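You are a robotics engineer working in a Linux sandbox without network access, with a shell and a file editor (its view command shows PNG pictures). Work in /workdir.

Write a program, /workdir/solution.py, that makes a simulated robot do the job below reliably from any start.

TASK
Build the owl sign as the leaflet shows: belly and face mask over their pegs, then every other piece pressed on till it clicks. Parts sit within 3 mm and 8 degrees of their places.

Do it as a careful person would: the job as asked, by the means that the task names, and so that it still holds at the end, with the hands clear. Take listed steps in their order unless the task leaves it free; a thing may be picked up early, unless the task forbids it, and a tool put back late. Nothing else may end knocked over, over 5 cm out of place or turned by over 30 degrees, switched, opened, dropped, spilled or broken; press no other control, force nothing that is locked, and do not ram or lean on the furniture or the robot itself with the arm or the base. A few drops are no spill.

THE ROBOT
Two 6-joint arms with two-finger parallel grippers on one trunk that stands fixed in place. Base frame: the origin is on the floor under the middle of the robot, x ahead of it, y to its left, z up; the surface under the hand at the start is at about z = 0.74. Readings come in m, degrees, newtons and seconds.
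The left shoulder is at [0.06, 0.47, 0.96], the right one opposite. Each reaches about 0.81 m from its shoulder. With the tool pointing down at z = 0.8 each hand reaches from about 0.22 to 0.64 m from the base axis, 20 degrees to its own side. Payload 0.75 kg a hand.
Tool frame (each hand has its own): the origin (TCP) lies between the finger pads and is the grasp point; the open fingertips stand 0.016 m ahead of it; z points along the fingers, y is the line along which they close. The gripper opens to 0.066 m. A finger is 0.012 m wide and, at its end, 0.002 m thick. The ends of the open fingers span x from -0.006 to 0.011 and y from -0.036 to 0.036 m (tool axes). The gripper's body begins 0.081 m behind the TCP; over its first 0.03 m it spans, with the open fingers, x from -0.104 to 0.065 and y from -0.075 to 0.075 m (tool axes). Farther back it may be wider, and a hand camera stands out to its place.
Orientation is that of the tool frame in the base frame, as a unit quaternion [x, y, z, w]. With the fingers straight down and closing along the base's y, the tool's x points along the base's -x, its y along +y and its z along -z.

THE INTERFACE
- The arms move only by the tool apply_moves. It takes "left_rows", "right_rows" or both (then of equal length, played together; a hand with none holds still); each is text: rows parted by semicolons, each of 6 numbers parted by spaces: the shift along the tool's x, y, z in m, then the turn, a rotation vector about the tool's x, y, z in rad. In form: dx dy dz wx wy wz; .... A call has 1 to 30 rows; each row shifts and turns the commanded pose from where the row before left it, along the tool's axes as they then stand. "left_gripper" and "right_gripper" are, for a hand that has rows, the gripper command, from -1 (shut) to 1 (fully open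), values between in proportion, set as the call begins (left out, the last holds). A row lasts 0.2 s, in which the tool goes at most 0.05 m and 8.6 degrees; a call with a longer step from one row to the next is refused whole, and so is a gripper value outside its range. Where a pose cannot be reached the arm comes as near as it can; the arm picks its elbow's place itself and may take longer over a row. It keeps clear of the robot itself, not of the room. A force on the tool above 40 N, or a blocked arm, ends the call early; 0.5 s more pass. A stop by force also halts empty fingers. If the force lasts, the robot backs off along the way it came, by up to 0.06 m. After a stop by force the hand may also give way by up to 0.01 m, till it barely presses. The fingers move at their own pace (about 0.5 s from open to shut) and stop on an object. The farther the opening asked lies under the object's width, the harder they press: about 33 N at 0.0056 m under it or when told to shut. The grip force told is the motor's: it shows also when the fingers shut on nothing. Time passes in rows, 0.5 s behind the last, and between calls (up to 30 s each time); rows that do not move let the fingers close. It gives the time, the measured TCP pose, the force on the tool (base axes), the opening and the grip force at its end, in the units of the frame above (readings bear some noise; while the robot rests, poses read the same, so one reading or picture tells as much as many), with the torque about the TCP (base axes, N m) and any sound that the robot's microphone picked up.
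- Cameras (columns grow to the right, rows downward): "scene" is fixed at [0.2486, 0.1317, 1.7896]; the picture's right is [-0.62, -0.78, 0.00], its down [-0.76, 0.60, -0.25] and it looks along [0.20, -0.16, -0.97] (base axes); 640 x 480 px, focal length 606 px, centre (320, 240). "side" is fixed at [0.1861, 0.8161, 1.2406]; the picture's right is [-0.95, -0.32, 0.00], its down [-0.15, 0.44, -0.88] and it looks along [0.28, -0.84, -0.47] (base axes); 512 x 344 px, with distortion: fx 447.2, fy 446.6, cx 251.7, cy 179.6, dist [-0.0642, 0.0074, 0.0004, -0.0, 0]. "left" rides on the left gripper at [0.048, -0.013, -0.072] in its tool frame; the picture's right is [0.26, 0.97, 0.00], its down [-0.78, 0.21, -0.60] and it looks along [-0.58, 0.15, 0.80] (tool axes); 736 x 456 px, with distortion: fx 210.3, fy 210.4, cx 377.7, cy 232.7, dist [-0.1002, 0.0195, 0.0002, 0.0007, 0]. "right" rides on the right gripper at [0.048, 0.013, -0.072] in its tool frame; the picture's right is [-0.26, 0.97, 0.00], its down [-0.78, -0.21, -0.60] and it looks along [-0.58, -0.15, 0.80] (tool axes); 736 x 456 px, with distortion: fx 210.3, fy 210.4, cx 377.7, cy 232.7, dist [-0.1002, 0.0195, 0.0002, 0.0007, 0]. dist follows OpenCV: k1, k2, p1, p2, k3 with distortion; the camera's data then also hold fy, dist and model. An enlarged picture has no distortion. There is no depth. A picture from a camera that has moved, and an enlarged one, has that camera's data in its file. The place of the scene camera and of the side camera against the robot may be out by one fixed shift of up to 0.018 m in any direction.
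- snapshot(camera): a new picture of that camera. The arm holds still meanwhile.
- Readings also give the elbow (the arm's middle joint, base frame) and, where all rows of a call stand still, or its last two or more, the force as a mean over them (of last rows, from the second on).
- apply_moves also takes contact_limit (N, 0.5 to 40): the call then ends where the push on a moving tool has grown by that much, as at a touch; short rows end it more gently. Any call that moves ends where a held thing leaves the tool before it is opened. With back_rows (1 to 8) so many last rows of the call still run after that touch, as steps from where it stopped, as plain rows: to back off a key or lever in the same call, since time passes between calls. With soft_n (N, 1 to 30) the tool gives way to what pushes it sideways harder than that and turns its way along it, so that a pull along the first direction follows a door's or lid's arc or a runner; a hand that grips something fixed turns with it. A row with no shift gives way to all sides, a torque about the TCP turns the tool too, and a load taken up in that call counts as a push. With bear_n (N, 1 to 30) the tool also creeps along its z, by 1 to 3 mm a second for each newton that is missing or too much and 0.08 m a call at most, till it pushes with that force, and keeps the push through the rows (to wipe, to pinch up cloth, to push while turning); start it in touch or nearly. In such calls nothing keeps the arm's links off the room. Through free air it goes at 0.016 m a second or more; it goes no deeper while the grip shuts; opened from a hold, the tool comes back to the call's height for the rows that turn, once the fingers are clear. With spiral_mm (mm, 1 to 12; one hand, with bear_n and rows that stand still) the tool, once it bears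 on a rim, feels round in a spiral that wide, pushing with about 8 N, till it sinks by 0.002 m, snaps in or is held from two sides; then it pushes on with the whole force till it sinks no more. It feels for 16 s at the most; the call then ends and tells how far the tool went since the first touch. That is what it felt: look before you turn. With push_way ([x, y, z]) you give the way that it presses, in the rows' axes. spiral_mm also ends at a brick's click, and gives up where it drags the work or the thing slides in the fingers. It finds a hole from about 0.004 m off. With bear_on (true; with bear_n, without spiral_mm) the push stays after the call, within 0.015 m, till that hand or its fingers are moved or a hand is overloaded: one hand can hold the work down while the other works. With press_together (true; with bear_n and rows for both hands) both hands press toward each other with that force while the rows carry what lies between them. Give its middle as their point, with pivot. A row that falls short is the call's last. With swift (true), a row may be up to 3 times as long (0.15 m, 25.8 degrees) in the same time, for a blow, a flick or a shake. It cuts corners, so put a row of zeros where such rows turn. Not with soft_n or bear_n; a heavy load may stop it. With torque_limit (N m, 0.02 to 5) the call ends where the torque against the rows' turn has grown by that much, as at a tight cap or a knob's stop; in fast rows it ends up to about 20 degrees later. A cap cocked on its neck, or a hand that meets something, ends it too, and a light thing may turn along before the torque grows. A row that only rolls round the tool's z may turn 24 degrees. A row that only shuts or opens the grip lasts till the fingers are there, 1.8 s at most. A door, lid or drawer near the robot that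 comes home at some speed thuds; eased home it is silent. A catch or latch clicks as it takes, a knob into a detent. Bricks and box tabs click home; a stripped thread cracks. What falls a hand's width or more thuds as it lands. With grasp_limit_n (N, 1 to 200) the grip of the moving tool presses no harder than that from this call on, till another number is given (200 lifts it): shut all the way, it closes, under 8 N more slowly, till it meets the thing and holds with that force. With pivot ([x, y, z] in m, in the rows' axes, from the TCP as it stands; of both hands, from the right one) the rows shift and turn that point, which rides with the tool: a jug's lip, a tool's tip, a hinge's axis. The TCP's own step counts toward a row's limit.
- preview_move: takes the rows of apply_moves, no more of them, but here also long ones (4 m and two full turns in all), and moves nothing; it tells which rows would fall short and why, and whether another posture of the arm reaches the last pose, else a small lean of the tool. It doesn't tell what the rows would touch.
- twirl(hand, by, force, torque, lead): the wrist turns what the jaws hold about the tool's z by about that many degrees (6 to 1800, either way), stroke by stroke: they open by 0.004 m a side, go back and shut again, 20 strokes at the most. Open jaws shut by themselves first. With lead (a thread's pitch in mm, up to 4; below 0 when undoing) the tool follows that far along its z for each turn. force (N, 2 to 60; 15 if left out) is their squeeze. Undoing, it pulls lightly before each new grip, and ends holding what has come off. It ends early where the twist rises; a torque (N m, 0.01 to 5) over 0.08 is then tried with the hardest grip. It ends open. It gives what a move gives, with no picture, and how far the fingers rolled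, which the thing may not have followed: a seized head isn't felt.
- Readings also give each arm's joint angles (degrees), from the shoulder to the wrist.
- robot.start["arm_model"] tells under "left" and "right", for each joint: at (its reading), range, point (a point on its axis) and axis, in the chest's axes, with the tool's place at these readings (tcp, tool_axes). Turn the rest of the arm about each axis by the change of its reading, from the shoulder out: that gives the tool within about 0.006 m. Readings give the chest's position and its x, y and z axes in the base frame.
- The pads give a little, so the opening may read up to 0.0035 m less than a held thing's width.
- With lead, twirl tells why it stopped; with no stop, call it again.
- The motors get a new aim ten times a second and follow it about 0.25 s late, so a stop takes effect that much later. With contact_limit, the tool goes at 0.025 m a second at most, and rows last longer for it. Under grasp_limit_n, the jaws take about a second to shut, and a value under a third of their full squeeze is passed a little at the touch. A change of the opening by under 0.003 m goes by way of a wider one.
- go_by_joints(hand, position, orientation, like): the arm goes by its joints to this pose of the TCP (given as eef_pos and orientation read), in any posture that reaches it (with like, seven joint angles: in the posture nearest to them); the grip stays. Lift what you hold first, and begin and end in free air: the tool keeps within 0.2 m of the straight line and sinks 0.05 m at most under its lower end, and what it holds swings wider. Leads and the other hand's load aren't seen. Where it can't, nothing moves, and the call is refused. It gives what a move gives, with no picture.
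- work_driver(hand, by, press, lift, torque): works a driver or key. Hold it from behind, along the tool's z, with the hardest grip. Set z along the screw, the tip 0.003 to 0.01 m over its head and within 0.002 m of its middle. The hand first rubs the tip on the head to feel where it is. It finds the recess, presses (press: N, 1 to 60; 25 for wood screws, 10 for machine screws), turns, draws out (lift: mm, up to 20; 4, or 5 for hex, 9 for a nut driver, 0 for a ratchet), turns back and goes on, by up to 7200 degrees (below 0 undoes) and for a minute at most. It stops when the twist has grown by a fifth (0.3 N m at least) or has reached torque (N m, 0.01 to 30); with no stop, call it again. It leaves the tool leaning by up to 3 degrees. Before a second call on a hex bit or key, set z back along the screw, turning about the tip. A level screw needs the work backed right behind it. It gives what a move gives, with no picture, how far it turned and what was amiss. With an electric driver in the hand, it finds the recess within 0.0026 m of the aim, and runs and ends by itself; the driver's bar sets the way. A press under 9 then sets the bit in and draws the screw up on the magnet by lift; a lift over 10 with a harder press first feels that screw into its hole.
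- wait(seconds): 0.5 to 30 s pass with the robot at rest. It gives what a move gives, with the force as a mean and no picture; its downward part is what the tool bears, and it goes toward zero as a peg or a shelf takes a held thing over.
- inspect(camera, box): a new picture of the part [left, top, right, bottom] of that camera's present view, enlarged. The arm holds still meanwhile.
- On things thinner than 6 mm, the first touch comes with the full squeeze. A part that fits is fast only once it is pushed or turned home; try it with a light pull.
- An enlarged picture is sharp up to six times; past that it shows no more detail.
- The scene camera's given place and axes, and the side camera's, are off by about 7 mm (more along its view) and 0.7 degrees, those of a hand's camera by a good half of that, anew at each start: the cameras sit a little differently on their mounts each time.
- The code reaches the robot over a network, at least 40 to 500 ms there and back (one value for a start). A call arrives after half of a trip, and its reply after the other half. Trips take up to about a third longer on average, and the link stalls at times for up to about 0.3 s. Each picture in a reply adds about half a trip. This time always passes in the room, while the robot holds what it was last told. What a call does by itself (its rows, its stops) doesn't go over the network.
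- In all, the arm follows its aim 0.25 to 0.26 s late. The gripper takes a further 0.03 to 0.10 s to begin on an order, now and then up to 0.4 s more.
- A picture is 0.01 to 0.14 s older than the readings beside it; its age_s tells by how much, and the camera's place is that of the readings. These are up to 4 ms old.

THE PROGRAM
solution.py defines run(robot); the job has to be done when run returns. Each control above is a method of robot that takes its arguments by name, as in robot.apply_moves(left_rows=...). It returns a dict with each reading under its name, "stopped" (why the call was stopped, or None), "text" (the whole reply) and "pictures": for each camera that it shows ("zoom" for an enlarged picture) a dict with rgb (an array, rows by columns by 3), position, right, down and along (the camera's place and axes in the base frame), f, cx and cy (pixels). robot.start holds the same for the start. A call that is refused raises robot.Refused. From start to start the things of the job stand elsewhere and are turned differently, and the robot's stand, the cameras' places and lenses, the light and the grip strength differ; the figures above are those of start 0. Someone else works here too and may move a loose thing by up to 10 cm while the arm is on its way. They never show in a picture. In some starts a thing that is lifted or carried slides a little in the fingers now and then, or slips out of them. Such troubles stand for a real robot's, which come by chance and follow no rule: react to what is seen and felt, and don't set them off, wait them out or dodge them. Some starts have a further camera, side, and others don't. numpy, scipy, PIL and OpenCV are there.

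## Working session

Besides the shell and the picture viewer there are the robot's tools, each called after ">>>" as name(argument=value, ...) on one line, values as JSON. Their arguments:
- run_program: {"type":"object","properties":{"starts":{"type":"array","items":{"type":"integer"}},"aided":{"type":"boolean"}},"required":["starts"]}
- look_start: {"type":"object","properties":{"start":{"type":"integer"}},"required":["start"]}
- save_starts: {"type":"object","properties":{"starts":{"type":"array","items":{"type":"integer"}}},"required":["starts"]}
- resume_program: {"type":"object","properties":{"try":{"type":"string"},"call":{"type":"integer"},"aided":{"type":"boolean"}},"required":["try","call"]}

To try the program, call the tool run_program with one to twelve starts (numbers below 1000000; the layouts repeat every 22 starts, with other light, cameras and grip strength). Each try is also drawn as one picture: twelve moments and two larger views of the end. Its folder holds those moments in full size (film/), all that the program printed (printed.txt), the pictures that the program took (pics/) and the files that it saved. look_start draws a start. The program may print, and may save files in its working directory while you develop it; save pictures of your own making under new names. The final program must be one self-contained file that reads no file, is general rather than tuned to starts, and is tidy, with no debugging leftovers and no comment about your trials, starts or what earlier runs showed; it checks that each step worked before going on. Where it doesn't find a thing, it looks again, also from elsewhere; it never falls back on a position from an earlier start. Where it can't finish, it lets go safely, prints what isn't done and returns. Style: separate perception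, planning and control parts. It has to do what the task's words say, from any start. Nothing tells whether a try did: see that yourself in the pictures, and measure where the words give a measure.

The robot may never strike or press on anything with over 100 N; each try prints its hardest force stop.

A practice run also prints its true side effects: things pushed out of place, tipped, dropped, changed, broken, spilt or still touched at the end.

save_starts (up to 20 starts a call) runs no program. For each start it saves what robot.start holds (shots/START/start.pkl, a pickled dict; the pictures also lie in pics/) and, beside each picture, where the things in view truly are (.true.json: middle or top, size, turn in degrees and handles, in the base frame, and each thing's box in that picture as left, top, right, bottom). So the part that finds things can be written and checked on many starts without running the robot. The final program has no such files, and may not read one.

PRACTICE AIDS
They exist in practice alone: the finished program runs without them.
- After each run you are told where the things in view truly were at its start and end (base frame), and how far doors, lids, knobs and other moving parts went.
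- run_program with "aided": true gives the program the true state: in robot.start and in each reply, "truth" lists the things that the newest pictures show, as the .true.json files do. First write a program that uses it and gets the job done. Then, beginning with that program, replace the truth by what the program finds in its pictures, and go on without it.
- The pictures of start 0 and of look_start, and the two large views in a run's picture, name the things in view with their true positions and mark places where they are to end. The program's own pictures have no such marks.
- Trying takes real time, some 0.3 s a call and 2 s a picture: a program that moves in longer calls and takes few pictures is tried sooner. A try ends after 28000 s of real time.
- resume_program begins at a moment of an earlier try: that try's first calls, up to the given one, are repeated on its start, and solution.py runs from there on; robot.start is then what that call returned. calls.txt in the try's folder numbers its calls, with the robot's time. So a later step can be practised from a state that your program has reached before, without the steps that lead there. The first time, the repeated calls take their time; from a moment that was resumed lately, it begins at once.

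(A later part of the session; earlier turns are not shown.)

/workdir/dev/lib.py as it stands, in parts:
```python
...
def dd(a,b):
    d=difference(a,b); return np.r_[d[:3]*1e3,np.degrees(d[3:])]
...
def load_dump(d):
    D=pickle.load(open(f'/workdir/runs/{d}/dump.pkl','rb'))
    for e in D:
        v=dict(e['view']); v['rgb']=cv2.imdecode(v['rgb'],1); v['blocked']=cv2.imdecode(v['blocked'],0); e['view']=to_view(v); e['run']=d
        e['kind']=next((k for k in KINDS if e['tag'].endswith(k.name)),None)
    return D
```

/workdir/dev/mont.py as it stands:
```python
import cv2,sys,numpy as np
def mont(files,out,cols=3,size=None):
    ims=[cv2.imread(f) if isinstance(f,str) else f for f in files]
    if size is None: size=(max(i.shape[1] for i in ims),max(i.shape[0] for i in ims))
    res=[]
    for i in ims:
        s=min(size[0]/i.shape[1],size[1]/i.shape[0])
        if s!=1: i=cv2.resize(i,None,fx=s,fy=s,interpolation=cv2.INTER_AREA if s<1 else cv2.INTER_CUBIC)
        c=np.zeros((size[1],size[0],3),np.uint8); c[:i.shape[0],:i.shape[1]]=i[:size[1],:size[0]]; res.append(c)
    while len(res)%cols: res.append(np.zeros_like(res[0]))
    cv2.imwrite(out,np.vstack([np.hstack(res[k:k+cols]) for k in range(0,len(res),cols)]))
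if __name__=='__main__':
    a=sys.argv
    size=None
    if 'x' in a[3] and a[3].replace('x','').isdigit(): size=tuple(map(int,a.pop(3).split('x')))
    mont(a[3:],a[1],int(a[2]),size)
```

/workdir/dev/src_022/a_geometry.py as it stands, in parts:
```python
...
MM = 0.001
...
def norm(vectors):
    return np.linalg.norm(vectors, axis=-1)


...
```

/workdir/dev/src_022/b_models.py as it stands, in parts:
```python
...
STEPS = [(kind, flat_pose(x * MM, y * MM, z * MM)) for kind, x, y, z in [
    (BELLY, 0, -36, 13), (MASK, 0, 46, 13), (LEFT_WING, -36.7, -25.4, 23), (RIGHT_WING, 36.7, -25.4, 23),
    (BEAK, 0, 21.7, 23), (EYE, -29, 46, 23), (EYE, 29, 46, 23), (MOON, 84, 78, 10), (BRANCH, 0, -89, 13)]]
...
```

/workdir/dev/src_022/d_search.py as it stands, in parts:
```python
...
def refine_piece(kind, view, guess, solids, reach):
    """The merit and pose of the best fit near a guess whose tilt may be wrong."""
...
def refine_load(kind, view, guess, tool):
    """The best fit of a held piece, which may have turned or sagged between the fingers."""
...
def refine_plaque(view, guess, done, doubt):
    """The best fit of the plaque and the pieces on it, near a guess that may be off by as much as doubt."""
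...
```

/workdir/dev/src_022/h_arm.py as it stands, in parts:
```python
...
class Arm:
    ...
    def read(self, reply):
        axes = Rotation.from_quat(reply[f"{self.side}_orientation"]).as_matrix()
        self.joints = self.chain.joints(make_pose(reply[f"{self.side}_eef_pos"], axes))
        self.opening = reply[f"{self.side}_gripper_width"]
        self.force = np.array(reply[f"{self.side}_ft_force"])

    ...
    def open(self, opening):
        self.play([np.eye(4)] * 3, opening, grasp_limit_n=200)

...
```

```bash
cd /workdir && mkdir -p view && python3 dev/mont.py view/a.png 2 736x456 runs/022_start455/o0538_piece.jpg runs/022_start455/o0646_piece.jpg runs/022_start455/o0456_piece.jpg runs/022_start450/o0404_piece.jpg runs/022_start450/o0382_piece.jpg runs/022_start450/o0259_load.jpg
```

```text
(no output)
```

View /workdir/view/a.png

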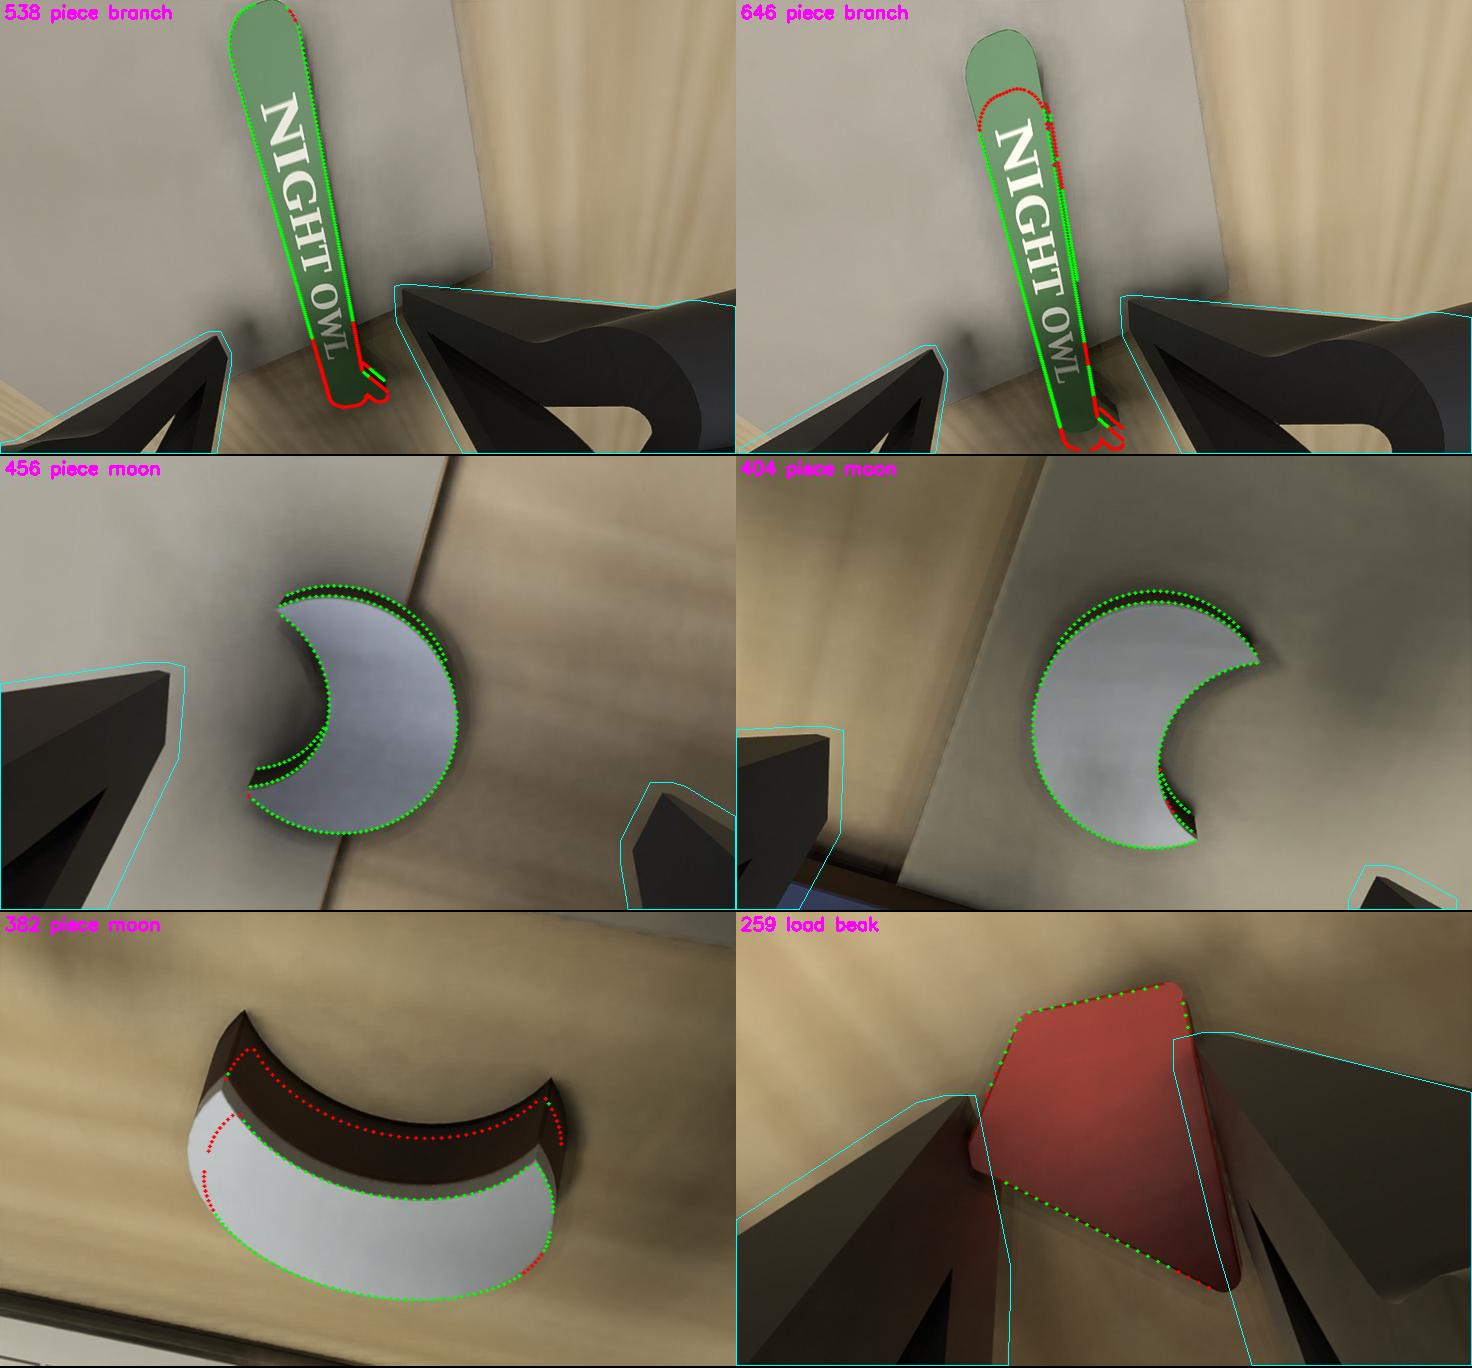

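```bash
cd /workdir && for f in runs/02[12]_start*/out.txt; do awk -v f=$f '/pick moon/{p=$0} /lower take left/{l=l" "$NF} /close /{c=$NF} /load moon/{ if(p!=""){print substr(f,6,12), p, "| left", l, "| w", c, "|", $0; p=""}; l=""} /do not get down beside the moon|SETBACK moon/{print substr(f,6,12), p, "| left", l, "FAIL"; p=""; l=""} /=== STEP/{l=""}' $f; done | sed -E 's/ +/ /g; s/pick moon cost//; s/q \[[^]]*\]//; s/load moon//; s/e 0\.[0-9]+ moved/mv/' | cut -c1-230
```

```text
021_start13/ 330 623.7  5.6 left  tip [ 1.9 -0.6 -5.9] lean 6 w 40.0 0.6s | left -0.1 -0.5 | w 38.9 | 339 639.0  sup 0.86 n 85 mv [ 4.1 -1.3 0.2 2.1 0.7 0.4] tilt 26.2 tip [ -1.6 1.5 -11.1] 0.0s
021_start13/ 353 681.6  0.3 right  tip [ 7.9 -4. -6.7] lean -15 w 22.5 0.1s | left -4.7 0.3 | w 26.8 | 362 694.8  sup 0.94 n 90 mv [-4.3 1.1 0.2 0.5 0.2 6. ] tilt 1.5 tip [ 5.8 -1. -6.5] 0.0s
021_start2/o 353 677.1  8.3 left  tip [ 8.1 -3.4 -7.2] lean 21 w 22.5 0.7s | left 1.2 -5.4 | w 26.0 | 366 696.4  sup 0.90 n 92 mv [-1.9 12. -0.8 -3. -0.9 12.8] tilt 17.2 tip [ 5.5 -3.3 -12.4] 0.5s
021_start2/o 382 742.5  2.7 right  tip [-2.2 0.7 -5. ] lean -31 w 40.0 0.1s | left 0.2 -1.0 | w 38.4 | 392 757.5  sup 1.00 n 91 mv [-1.2 -0.3 0.1 0.2 0.6 -0.2] tilt 1.8 tip [-2.8 1. -6. ] 0.0s
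021_start8/o 325 587.1  6.3 left  tip [ 8. -3.7 -6.9] lean -10 w 22.5 0.7s | left 0.4 0.8 | w 26.3 | 336 602.9  sup 0.97 n 91 mv [ 3. 3. -0.2 -0.6 1.4 7.7] tilt 2.0 tip [ 6.1 -2.3 -6.1] 0.1s
021_start8/o 348 638.4  1.9 right  tip [-2. 1. -4.9] lean -30 w 40.0 0.1s | left 0.6 -1.1 | w 38.4 | 358 652.1  sup 1.00 n 94 mv [ 0.7 -0.7 -0.3 0.4 -1.5 -0.5] tilt 1.2 tip [-2. -0. -5.6] 0.0s
022_start440 343 612.8  3.2 left  tip [ 7.8 -0.1 -3.4] lean -25 w 26.4 0.1s | left -0.7 -0.3 | w 25.7 | 354 627.8  sup 0.80 n 81 mv [-1.9 2.3 -0.3 0.6 0. 2.3] tilt 0.8 tip [ 7.1 -1.7 -4.8] 0.1s
022_start441 375 762.8  2.3 right  tip [ 8. 0.2 -5.1] lean -30 w 26.4 0.1s | left 0.6 -0.9 | w 25.6 | 383 776.4  sup 1.00 n 110 mv [ 2.1 -0.6 -0.1 0.9 -0.3 3.1] tilt 0.6 tip [ 6.6 -1.4 -5.6] 0.0s
022_start443 365 817.1  11.8 left  tip [ 2.2 -0.7 -3.6] lean 40 w 40.0 0.7s | left -2.3 -1.3 | w 38.5 | 375 835.9  sup 1.00 n 91 mv [ 0.8 -0.2 1.1 0. -0.5 -0.7] tilt 0.5 tip [ 2.1 -0.9 -4.5] 0.0s
022_start443 387 878.3  4.0 right  tip [-2. 1.4 -4.6] lean -35 w 40.0 0.1s | left -1.9 0.4 | w 38.4 | 395 893.4  sup 1.00 n 94 mv [-1.5 0.4 -0.1 3.2 -0.2 1. ] tilt 3.0 tip [-3.3 2. -3.7] 0.0s
022_start444 354 662.5  5.7 left  tip [ 8.5 -1.2 -5.4] lean -20 w 23.0 0.8s | left 0.0 -1.2 | w 26.3 | 364 677.5  sup 0.98 n 102 mv [-2.9 1.8 0.2 -1. 0.8 8.5] tilt 1.0 tip [ 7. -0.4 -7. ] 0.0s
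022_start444 376 714.7  1.8 left  tip [ 2.3 -0.8 -4.2] lean -33 w 40.0 0.1s | left -0.1 0.3 | w 38.4 | 385 728.5  sup 0.98 n 96 mv [ 0.2 -1.2 0.6 0.8 0.3 0.6] tilt 2.8 tip [ 1.7 -0.7 -5.4] 0.1s
022_start444 | left FAIL
022_start446 433 866.3  28.8 left  tip [-1.9 0.4 -4.2] lean 46 w 40.0 0.4s | left -0.4 0.7 | w 38.6 | 441 882.4  sup 0.65 n 52 mv [-2.3 2.3 3.3 -4.4 -6.4 14. ] tilt 3.5 tip [-3.7 2.1 -7. ] 1.0s
022_start446 456 927.0  1.7 right  tip [ 8.6 -2.5 -7.6] lean 5 w 22.2 0.1s | left 2.5 7.6 FAIL
022_start446 480 969.4  1.5 right  tip [ 8.6 -2.5 -7.6] lean -5 w 22.2 0.1s | left 3.1 7.7 FAIL
022_start446 504 1015.2  1.0 right  tip [-0.4 0.1 -7.6] lean 5 w 40.0 0.1s | left -0.4 -1.3 | w 38.4 | 514 1031.0  sup 0.96 n 94 mv [-0.6 1.3 0.1 0.1 -0. 0.1] tilt 0.5 tip [-1.1 -0.2 -9. ] 0.1s
022_start449 404 805.8  1.8 left  tip [ 8. -3.6 -4.1] lean 9 w 22.5 0.1s | left 1.0 -3.2 | w 25.8 | 416 824.6  sup 0.99 n 92 mv [ 2.5 2.7 1.1 -0. -1.2 4.8] tilt 0.7 tip [ 6.7 -0.8 -8.6] 0.1s
022_start450 383 673.6  10.4 left  tip [ 1.7 -1.4 -2.6] lean 38 w 40.0 0.5s | left -0.5 0.5 | w 39.2 | 394 691.5  sup 0.88 n 78 mv [-4.1 1.8 2.9 1. -3.2 -2. ] tilt 1.3 tip [ 6.1 -4. -4.7] 0.2s
022_start450 404 718.4  0.1 left  tip [ 8.4 -2.9 -8. ] lean 0 w 22.2 0.1s | left 3.1 FAIL
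022_start450 425 752.0  0.2 left  tip [ 8.6 -2.5 -7.6] lean -5 w 22.2 0.1s | left -3.0 -0.2 | w 26.5 | 435 766.5  sup 1.00 n 103 mv [-3.7 1.1 0.6 0.4 0.1 4.2] tilt 0.5 tip [ 6.5 -0.8 -9.4] 0.0s
022_start454 363 738.8  17.6 left  tip [ 6.5 -4.8 -4.2] lean 28 w 25.8 0.5s | left -2.1 -0.7 | w 27.5 | 374 757.1  sup 0.82 n 78 mv [ 2.4 -2.1 -0.2 1.7 -1.8 10.6] tilt 18.3 tip [ 4.6 -3.3 -5.4] 0.1s
022_start454 388 800.2  4.7 right  tip [-1.8 0.9 -5.9] lean 25 w 40.0 0.5s | left -0.6 0.2 | w 39.0 | 398 817.6  sup 0.99 n 100 mv [-0.2 -0.5 -0.3 -0.3 0. 1.7] tilt 0.2 tip [-2.6 0.8 -6.7] 0.1s
022_start454 407 837.5  4.6 right  tip [-1.8 0.9 -5.7] lean 25 w 40.0 0.6s | left -1.0 0.7 | w 38.8 | 416 853.8  sup 0.99 n 98 mv [-0.7 1.3 0.4 -0.2 -0.1 -0.2] tilt 0.2 tip [-0.4 -0.4 -6.3] 0.1s
022_start454 425 870.9  4.6 right  tip [-1.8 0.9 -5.7] lean 25 w 40.0 0.7s | left -2.0 0.3 | w 38.7 | 435 888.9  sup 0.99 n 98 mv [ 0.1 -0.7 0.5 -0.3 -0.1 1.1] tilt 0.3 tip [-0.6 -0.2 -6.4] 0.1s
022_start454 444 905.8  4.6 right  tip [-1.8 0.9 -5.5] lean 25 w 40.0 0.6s | left 0.7 -0.6 | w 38.8 | 453 922.9  sup 0.98 n 96 mv [-0.5 0.6 0.9 -0.3 -0.1 0.3] tilt 0.2 tip [-2.5 0.7 -7.2] 0.1s
022_start455 456 873.3  4.6 left  tip [ 8.6 -2.5 -7.6] lean -5 w 22.2 0.8s | left 2.0 6.8 FAIL
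022_start455 481 913.0  4.7 left  tip [ 0. 0. -8.] lean 1 w 40.0 0.8s | left 0.3 -0.2 | w 38.5 | 490 928.3  sup 0.75 n 69 mv [-0.1 0.6 0.3 0.1 0.4 0.1] tilt 0.9 tip [ 0.5 -0.3 -8.7] 1.3s
022_start455 502 964.5  0.7 right  tip [-0.7 0.3 -6. ] lean 7 w 40.0 0.1s | left -0.5 -1.4 | w 38.5 | 511 978.6  sup 0.93 n 87 mv [-0.1 0.7 0.6 1.6 -3.2 0.8] tilt 1.2 tip [ 1.1 0.2 -8.4] 0.1s
022_start457 323 594.4  0.7 left  tip [-0.8 0.3 -6.5] lean -10 w 40.0 0.1s | left -0.2 -0.1 | w 38.3 | 332 607.3  sup 0.97 n 93 mv [-0.4 0.3 0.4 -0.4 0.2 -0. ] tilt 0.7 tip [-1.4 0.6 -7.2] 0.1s
022_start460 351 627.4  0.4 left  tip [ 0.4 -0.1 -7.6] lean -5 w 40.0 0.1s | left 0.2 -0.3 | w 38.6 | 361 641.3  sup 0.99 n 96 mv [ 1.1 -0.1 0. 0.6 -0.2 -0.2] tilt 0.6 tip [ 0.3 -0.6 -8.1] 0.1s
022_start461 365 601.8  6.8 left  tip [ 8.1 -3.3 -7.1] lean 5 w 22.5 0.7s | left 0.8 -0.3 | w 26.0 | 375 616.8  sup 0.99 n 98 mv [2.4 1.7 0.4 0.2 0.2 8.9] tilt 0.5 tip [ 6.4 -1.8 -8.5] 0.1s
022_start461 388 656.3  2.2 right  tip [-2.1 0.7 -5.5] lean -31 w 40.0 0.1s | left -0.2 -0.4 | w 38.7 | 398 670.5  sup 1.00 n 95 mv [ 2.3 -0.2 0. -0.5 -0.1 -1. ] tilt 0.5 tip [-2.9 0.3 -6. ] 0.0s
```

```bash
cd /workdir && awk '$1>=452 && $1<=515' runs/022_start446/out.txt | grep -vE "park|overview|STEP|recover" | cut -c1-170
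```

```text
 455  927.0  mv r travel<size_up<fetch p [268.5  18.4 800.4] err [-4.2 -3.1 -5.5 -0.6  0.9 -0.1] F [-1.4 -3.5 -0.2] w 65.7
 456  927.0 piece moon see_piece<size_up<fetch merit 0.97 moved [ -3.3  -2.8  -1.7   0.6   0.1 -13.9] at [263.7  12.2 750.1] tilt 0.3 0.2s
 456  927.0 pick moon cost 1.7 right q [ 66.  51.  68.   4.  57. -53.] tip [ 8.6 -2.5 -7.6] lean 5 w 22.2 0.1s
 457  929.8  mv r approach<take<fetch p [273.4  19.9 778.7] err [ 2.8  1.9  2.9  0.3 -0.2  0. ] F [0.5 0.4 0.9] w 32.6
 458  931.4  cr r approach<take err [ 1.2 -1.4  0.1 -0.4  0.1  0. ] F [ 0.  -1.9  1. ] w 32.6
 459  932.5  cr r approach<take err [ 1.1 -0.6 -0.2 -0.3  0.  -0.1] F [0.9 0.3 0.8] w 32.6
 460  933.9  cr r lower<take err [ 0.9 -0.5  2.9 -0.3  0.  -0.1] F [-0.3 -1.7  4.7] w 32.7
 461  935.1  cr r lower<take err [ 0.9 -0.4  2.7 -0.2  0.1 -0.1] F [-1.2 -5.7  8.4] w 32.7
 462  936.2  cr r lower<take err [ 1.2  0.1  2.6  0.  -0.1  0. ] F [-1.6 -5.7 11.2] w 33.1
 463  937.4  cr r lower<take err [ 1.3  1.   2.5  0.1 -0.1  0. ] F [-1.7 -7.8 14.8] w 33.4
 463  937.4 lower take left 2.5
 464  938.8  cr r lower<take err [ 1.7  2.   7.5  0.6 -0.3 -0.2] F [-1.1 -6.6 20. ] w 33.5
 465  940.1  cr r lower<take err [ 1.5  2.4  7.6  0.6 -0.3 -0. ] F [-1. -6. 21.] w 33.2
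 466  941.5  cr r lower<take err [ 1.7  2.8  7.6  0.8 -0.1 -0. ] F [-1.6 -7.8 23.9] w 33.2
 466  941.5 lower take left 7.6
 466  941.5 === SETBACK moon the fingers do not get down beside the moon
 467  942.7  relax r moved [-0.  -0.1  0.4  0.   0.   0. ] F [-0.2 -1.3  4.3]
 468  944.2  open r moved [ 0.4  0.3  0.4  0.2  0.  -0. ] F [ 0.1 -0.2 -0.8] w 37.7
 477  956.0 survey plaque [460.5 -78.5 759. ] -91.2 moon [270.8  17.9 750.7] t3; branch [ 471.3 -429.4  757.3] t36;
 477  956.0 pick moon cost 0.9 right q [ 66.  53.  63.   2.  62. 129.] tip [ 8.6 -2.5 -7.6] lean -2 w 22.2 0.1s
 479  969.4  mv r travel<size_up<fetch p [270.7  12.4 797.1] err [-5.1 -4.  -6.8 -0.6  1.4  0.4] F [-1.3 -3.4  0.1] w 65.9
 480  969.4 piece moon see_piece<size_up<fetch merit 0.94 moved [-1.7  0.2 -1.   2.9 -0.4  0.9] at [264.3  15.7 749.9] tilt 0.2 0.2s
 480  969.4 pick moon cost 1.5 right q [ 66.  51.  67.   3.  57. 127.] tip [ 8.6 -2.5 -7.6] lean -5 w 22.2 0.1s
 481  972.0  mv r approach<take<fetch p [274.7  18.1 777.1] err [ 0.7  1.8  2.1  0.3 -0.4 -0.2] F [0.3 1.6 1.2] w 31.6
 482  973.6  cr r approach<take err [-0.7 -1.2 -0.1 -0.6  0.  -0.3] F [-1.3 -2.3 -0.4] w 31.6
 483  974.8  cr r approach<take err [-0.8 -1.3 -0.9 -0.6  0.  -0.2] F [-1.  -2.6  0.4] w 31.6
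 484  975.9  cr r approach<take err [ 0.4 -0.3 -0.7 -0.1  0.1 -0.2] F [0.3 0.  0.7] w 31.6
 485  977.3  cr r lower<take err [ 0.9  1.   3.3  0.2 -0.1  0.3] F [-0.4 -1.2  1.7] w 31.9
 486  978.6  cr r lower<take err [ 1.1  1.4  2.9  0.5 -0.1 -0.1] F [-1.8 -6.2  6.9] w 32.1
 487  979.8  cr r lower<take err [ 1.   1.7  3.1  0.5 -0.1 -0.1] F [-0.8 -2.8  9.7] w 32.1
 487  979.8 lower take left 3.1
 488  981.2  cr r lower<take err [ 1.1  2.   8.   0.5 -0.2 -0.1] F [ 0.  -4.4 13.9] w 32.1
 489  982.6  cr r lower<take err [ 1.2  2.2  7.9  0.6 -0.1 -0.1] F [-2.  -6.5 17.9] w 32.1
 490  983.9  cr r lower<take err [ 1.5  2.4  7.7  0.8 -0.3  0.1] F [-1.9 -4.8 21.8] w 32.3
 490  983.9 lower take left 7.7
 490  983.9 === SETBACK moon the fingers do not get down beside the moon
 491  985.1  relax r moved [ 0.1  0.3  0.5  0.  -0.2 -0. ] F [ 0.2 -0.2  2.8]
 492  986.7  open r moved [ 0.7  0.3  0.4  0.1 -0.1 -0. ] F [ 0.6  0.2 -0.2] w 37.0
 501  997.5 survey plaque [460.5 -78.5 759. ] -91.2 moon [271.4  19.2 750.7] t3; branch [ 471.3 -429.4  757.2] t36;
 501  997.5 pick moon cost 1.5 right q [  67.   58.   54.    1.   74. -139.] tip [-0.4  0.1 -7.5] lean 6 w 40.0 0.1s
 503 1015.2  mv r travel<size_up<fetch p [260.2  12.4 796.5] err [-4.5 -4.  -8.1 -0.9  1.2 -0.1] F [-1.9 -5.1  1.2] w 65.8
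 504 1015.2 piece moon see_piece<size_up<fetch merit 0.95 moved [-1.6  0.1 -0.9  3.3  0.2  0.5] at [264.9  16.9 749.9] tilt 0.3 0.2s
 504 1015.2 pick moon cost 1.0 right q [  67.   55.   59.    2.   68. -141.] tip [-0.4  0.1 -7.6] lean 5 w 40.0 0.1s
 505 1017.8  mv r approach<take<fetch p [264.6  16.8 775.2] err [ 1.4  0.8 -0.4 -0.  -0.2  0.3] F [0.7 0.1 0. ] w 49.8
 506 1019.1  cr r approach<take err [ 1.9  0.8  4.3  0.3 -0.3 -0. ] F [0.  1.  0.9] w 49.8
 507 1020.3  cr r approach<take err [ 1.  -0.3  2.8  0.2 -0.1 -0. ] F [0.5 1.2 1.9] w 49.8
 508 1021.9  cr r lower<take err [ 0.1 -0.7  1.5  0.   0.  -0.1] F [-0.7 -1.   0.6] w 49.8
 509 1023.1  cr r lower<take err [-1.4 -0.8 -0.4 -0.2  0.2 -0. ] F [-1.4 -2.1  1.2] w 49.8
 509 1023.1 lower take left -0.4
 510 1024.5  cr r lower<take err [-1.6 -0.7 -1.3 -0.5  0.2 -0. ] F [-1.5 -4.   1.2] w 49.8
 510 1024.5 lower take left -1.3
 512 1028.6  close r moved [ 0.8  1.4  0.1  0.4 -0.1 -0. ] F [-1.3 -2.6  2.4] w 38.4
 513 1031.0  mv r rise<take<fetch p [259.8  15.  782.5] err [-2.5 -1.6 -4.9 -0.7  0.3  0.1] F [-0.1 -0.1 -1. ] w 38.4
 514 1031.0 load moon sup 0.96 n 94 e 0.17 moved [-0.6  1.3  0.1  0.1 -0.   0.1] tilt 0.5 tip [-1.1 -0.2 -9. ] 0.1s
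 515 1037.6  mv r travel<hover<put_on p [ 538.1 -159.8  813.9] err [ 0.9  1.8  4.6  0.9 -0.1 -0. ] F [-0.7  0.2  1.3] w 38.4
```

```bash
cd /workdir && cat > dev/ed.py <<'EOF'
def sub(path, old, new, count=1):
    s=open(path).read()
    assert old in s, (path, old[:70])
    open(path,'w').write(s.replace(old,new,count))
def between(path, a, b, new):
    s=open(path).read(); i=s.index(a); j=s.index(b,i) if b else len(s)
    open(path,'w').write(s[:i]+new+s[j:])
EOF
cat > dev/t18.py <<'EOF'
# refit all dumped piece / load / plaque views of a run; compare with a saved baseline
exec(open('/workdir/dev/lib.py').read())
import os
what,out=sys.argv[1],sys.argv[2]; R={}
for d in sorted(sum([glob.glob(f'runs/{r}_start*') for r in sys.argv[3:]],[])):
    for e in load_dump(d[5:]):
        if not e['tag'].startswith(what): continue
        t=time.process_time()
        if what=='piece': m,p=refine_piece(e['kind'],e['view'],e['guess'],e['solids'],5*MM)
        elif what=='load': f=refine_load(e['kind'],e['view'],e['guess'],e['tool']); m,p=f.support,f.pose
        else: f=refine_plaque(e['view'],e['guess'],STEPS[:e['done']],4*MM); m,p=f.support,f.pose
        R[d[5:],e['n'],e['tag']]=(m,p,time.process_time()-t)
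pickle.dump(R,open(f'/tmp/{what}_{out}.pkl','wb'))
print(what,len(R),'mean',np.mean([r[0] for r in R.values()]).round(3),'time',np.mean([r[2] for r in R.values()]).round(2))
if out!='old' and os.path.exists(f'/tmp/{what}_old.pkl'):
    O=pickle.load(open(f'/tmp/{what}_old.pkl','rb'))
    for k,r in R.items():
        o=O[k]; d=dd(r[1],o[1]); d[5]*='eye' not in k[2]
        if abs(o[0]-r[0])>.12 or norm(d[:3])>1.5 or norm(d[3:])>4 or r[0]<.7: print(*k,f'{o[0]:.2f}->{r[0]:.2f}',d.round(1))
EOF
(python3 dev/t18.py piece old 022 & python3 dev/t18.py load old 022; wait)
```

```text
load 267 mean 0.92 time 0.17
piece 214 mean 0.939 time 0.27
```

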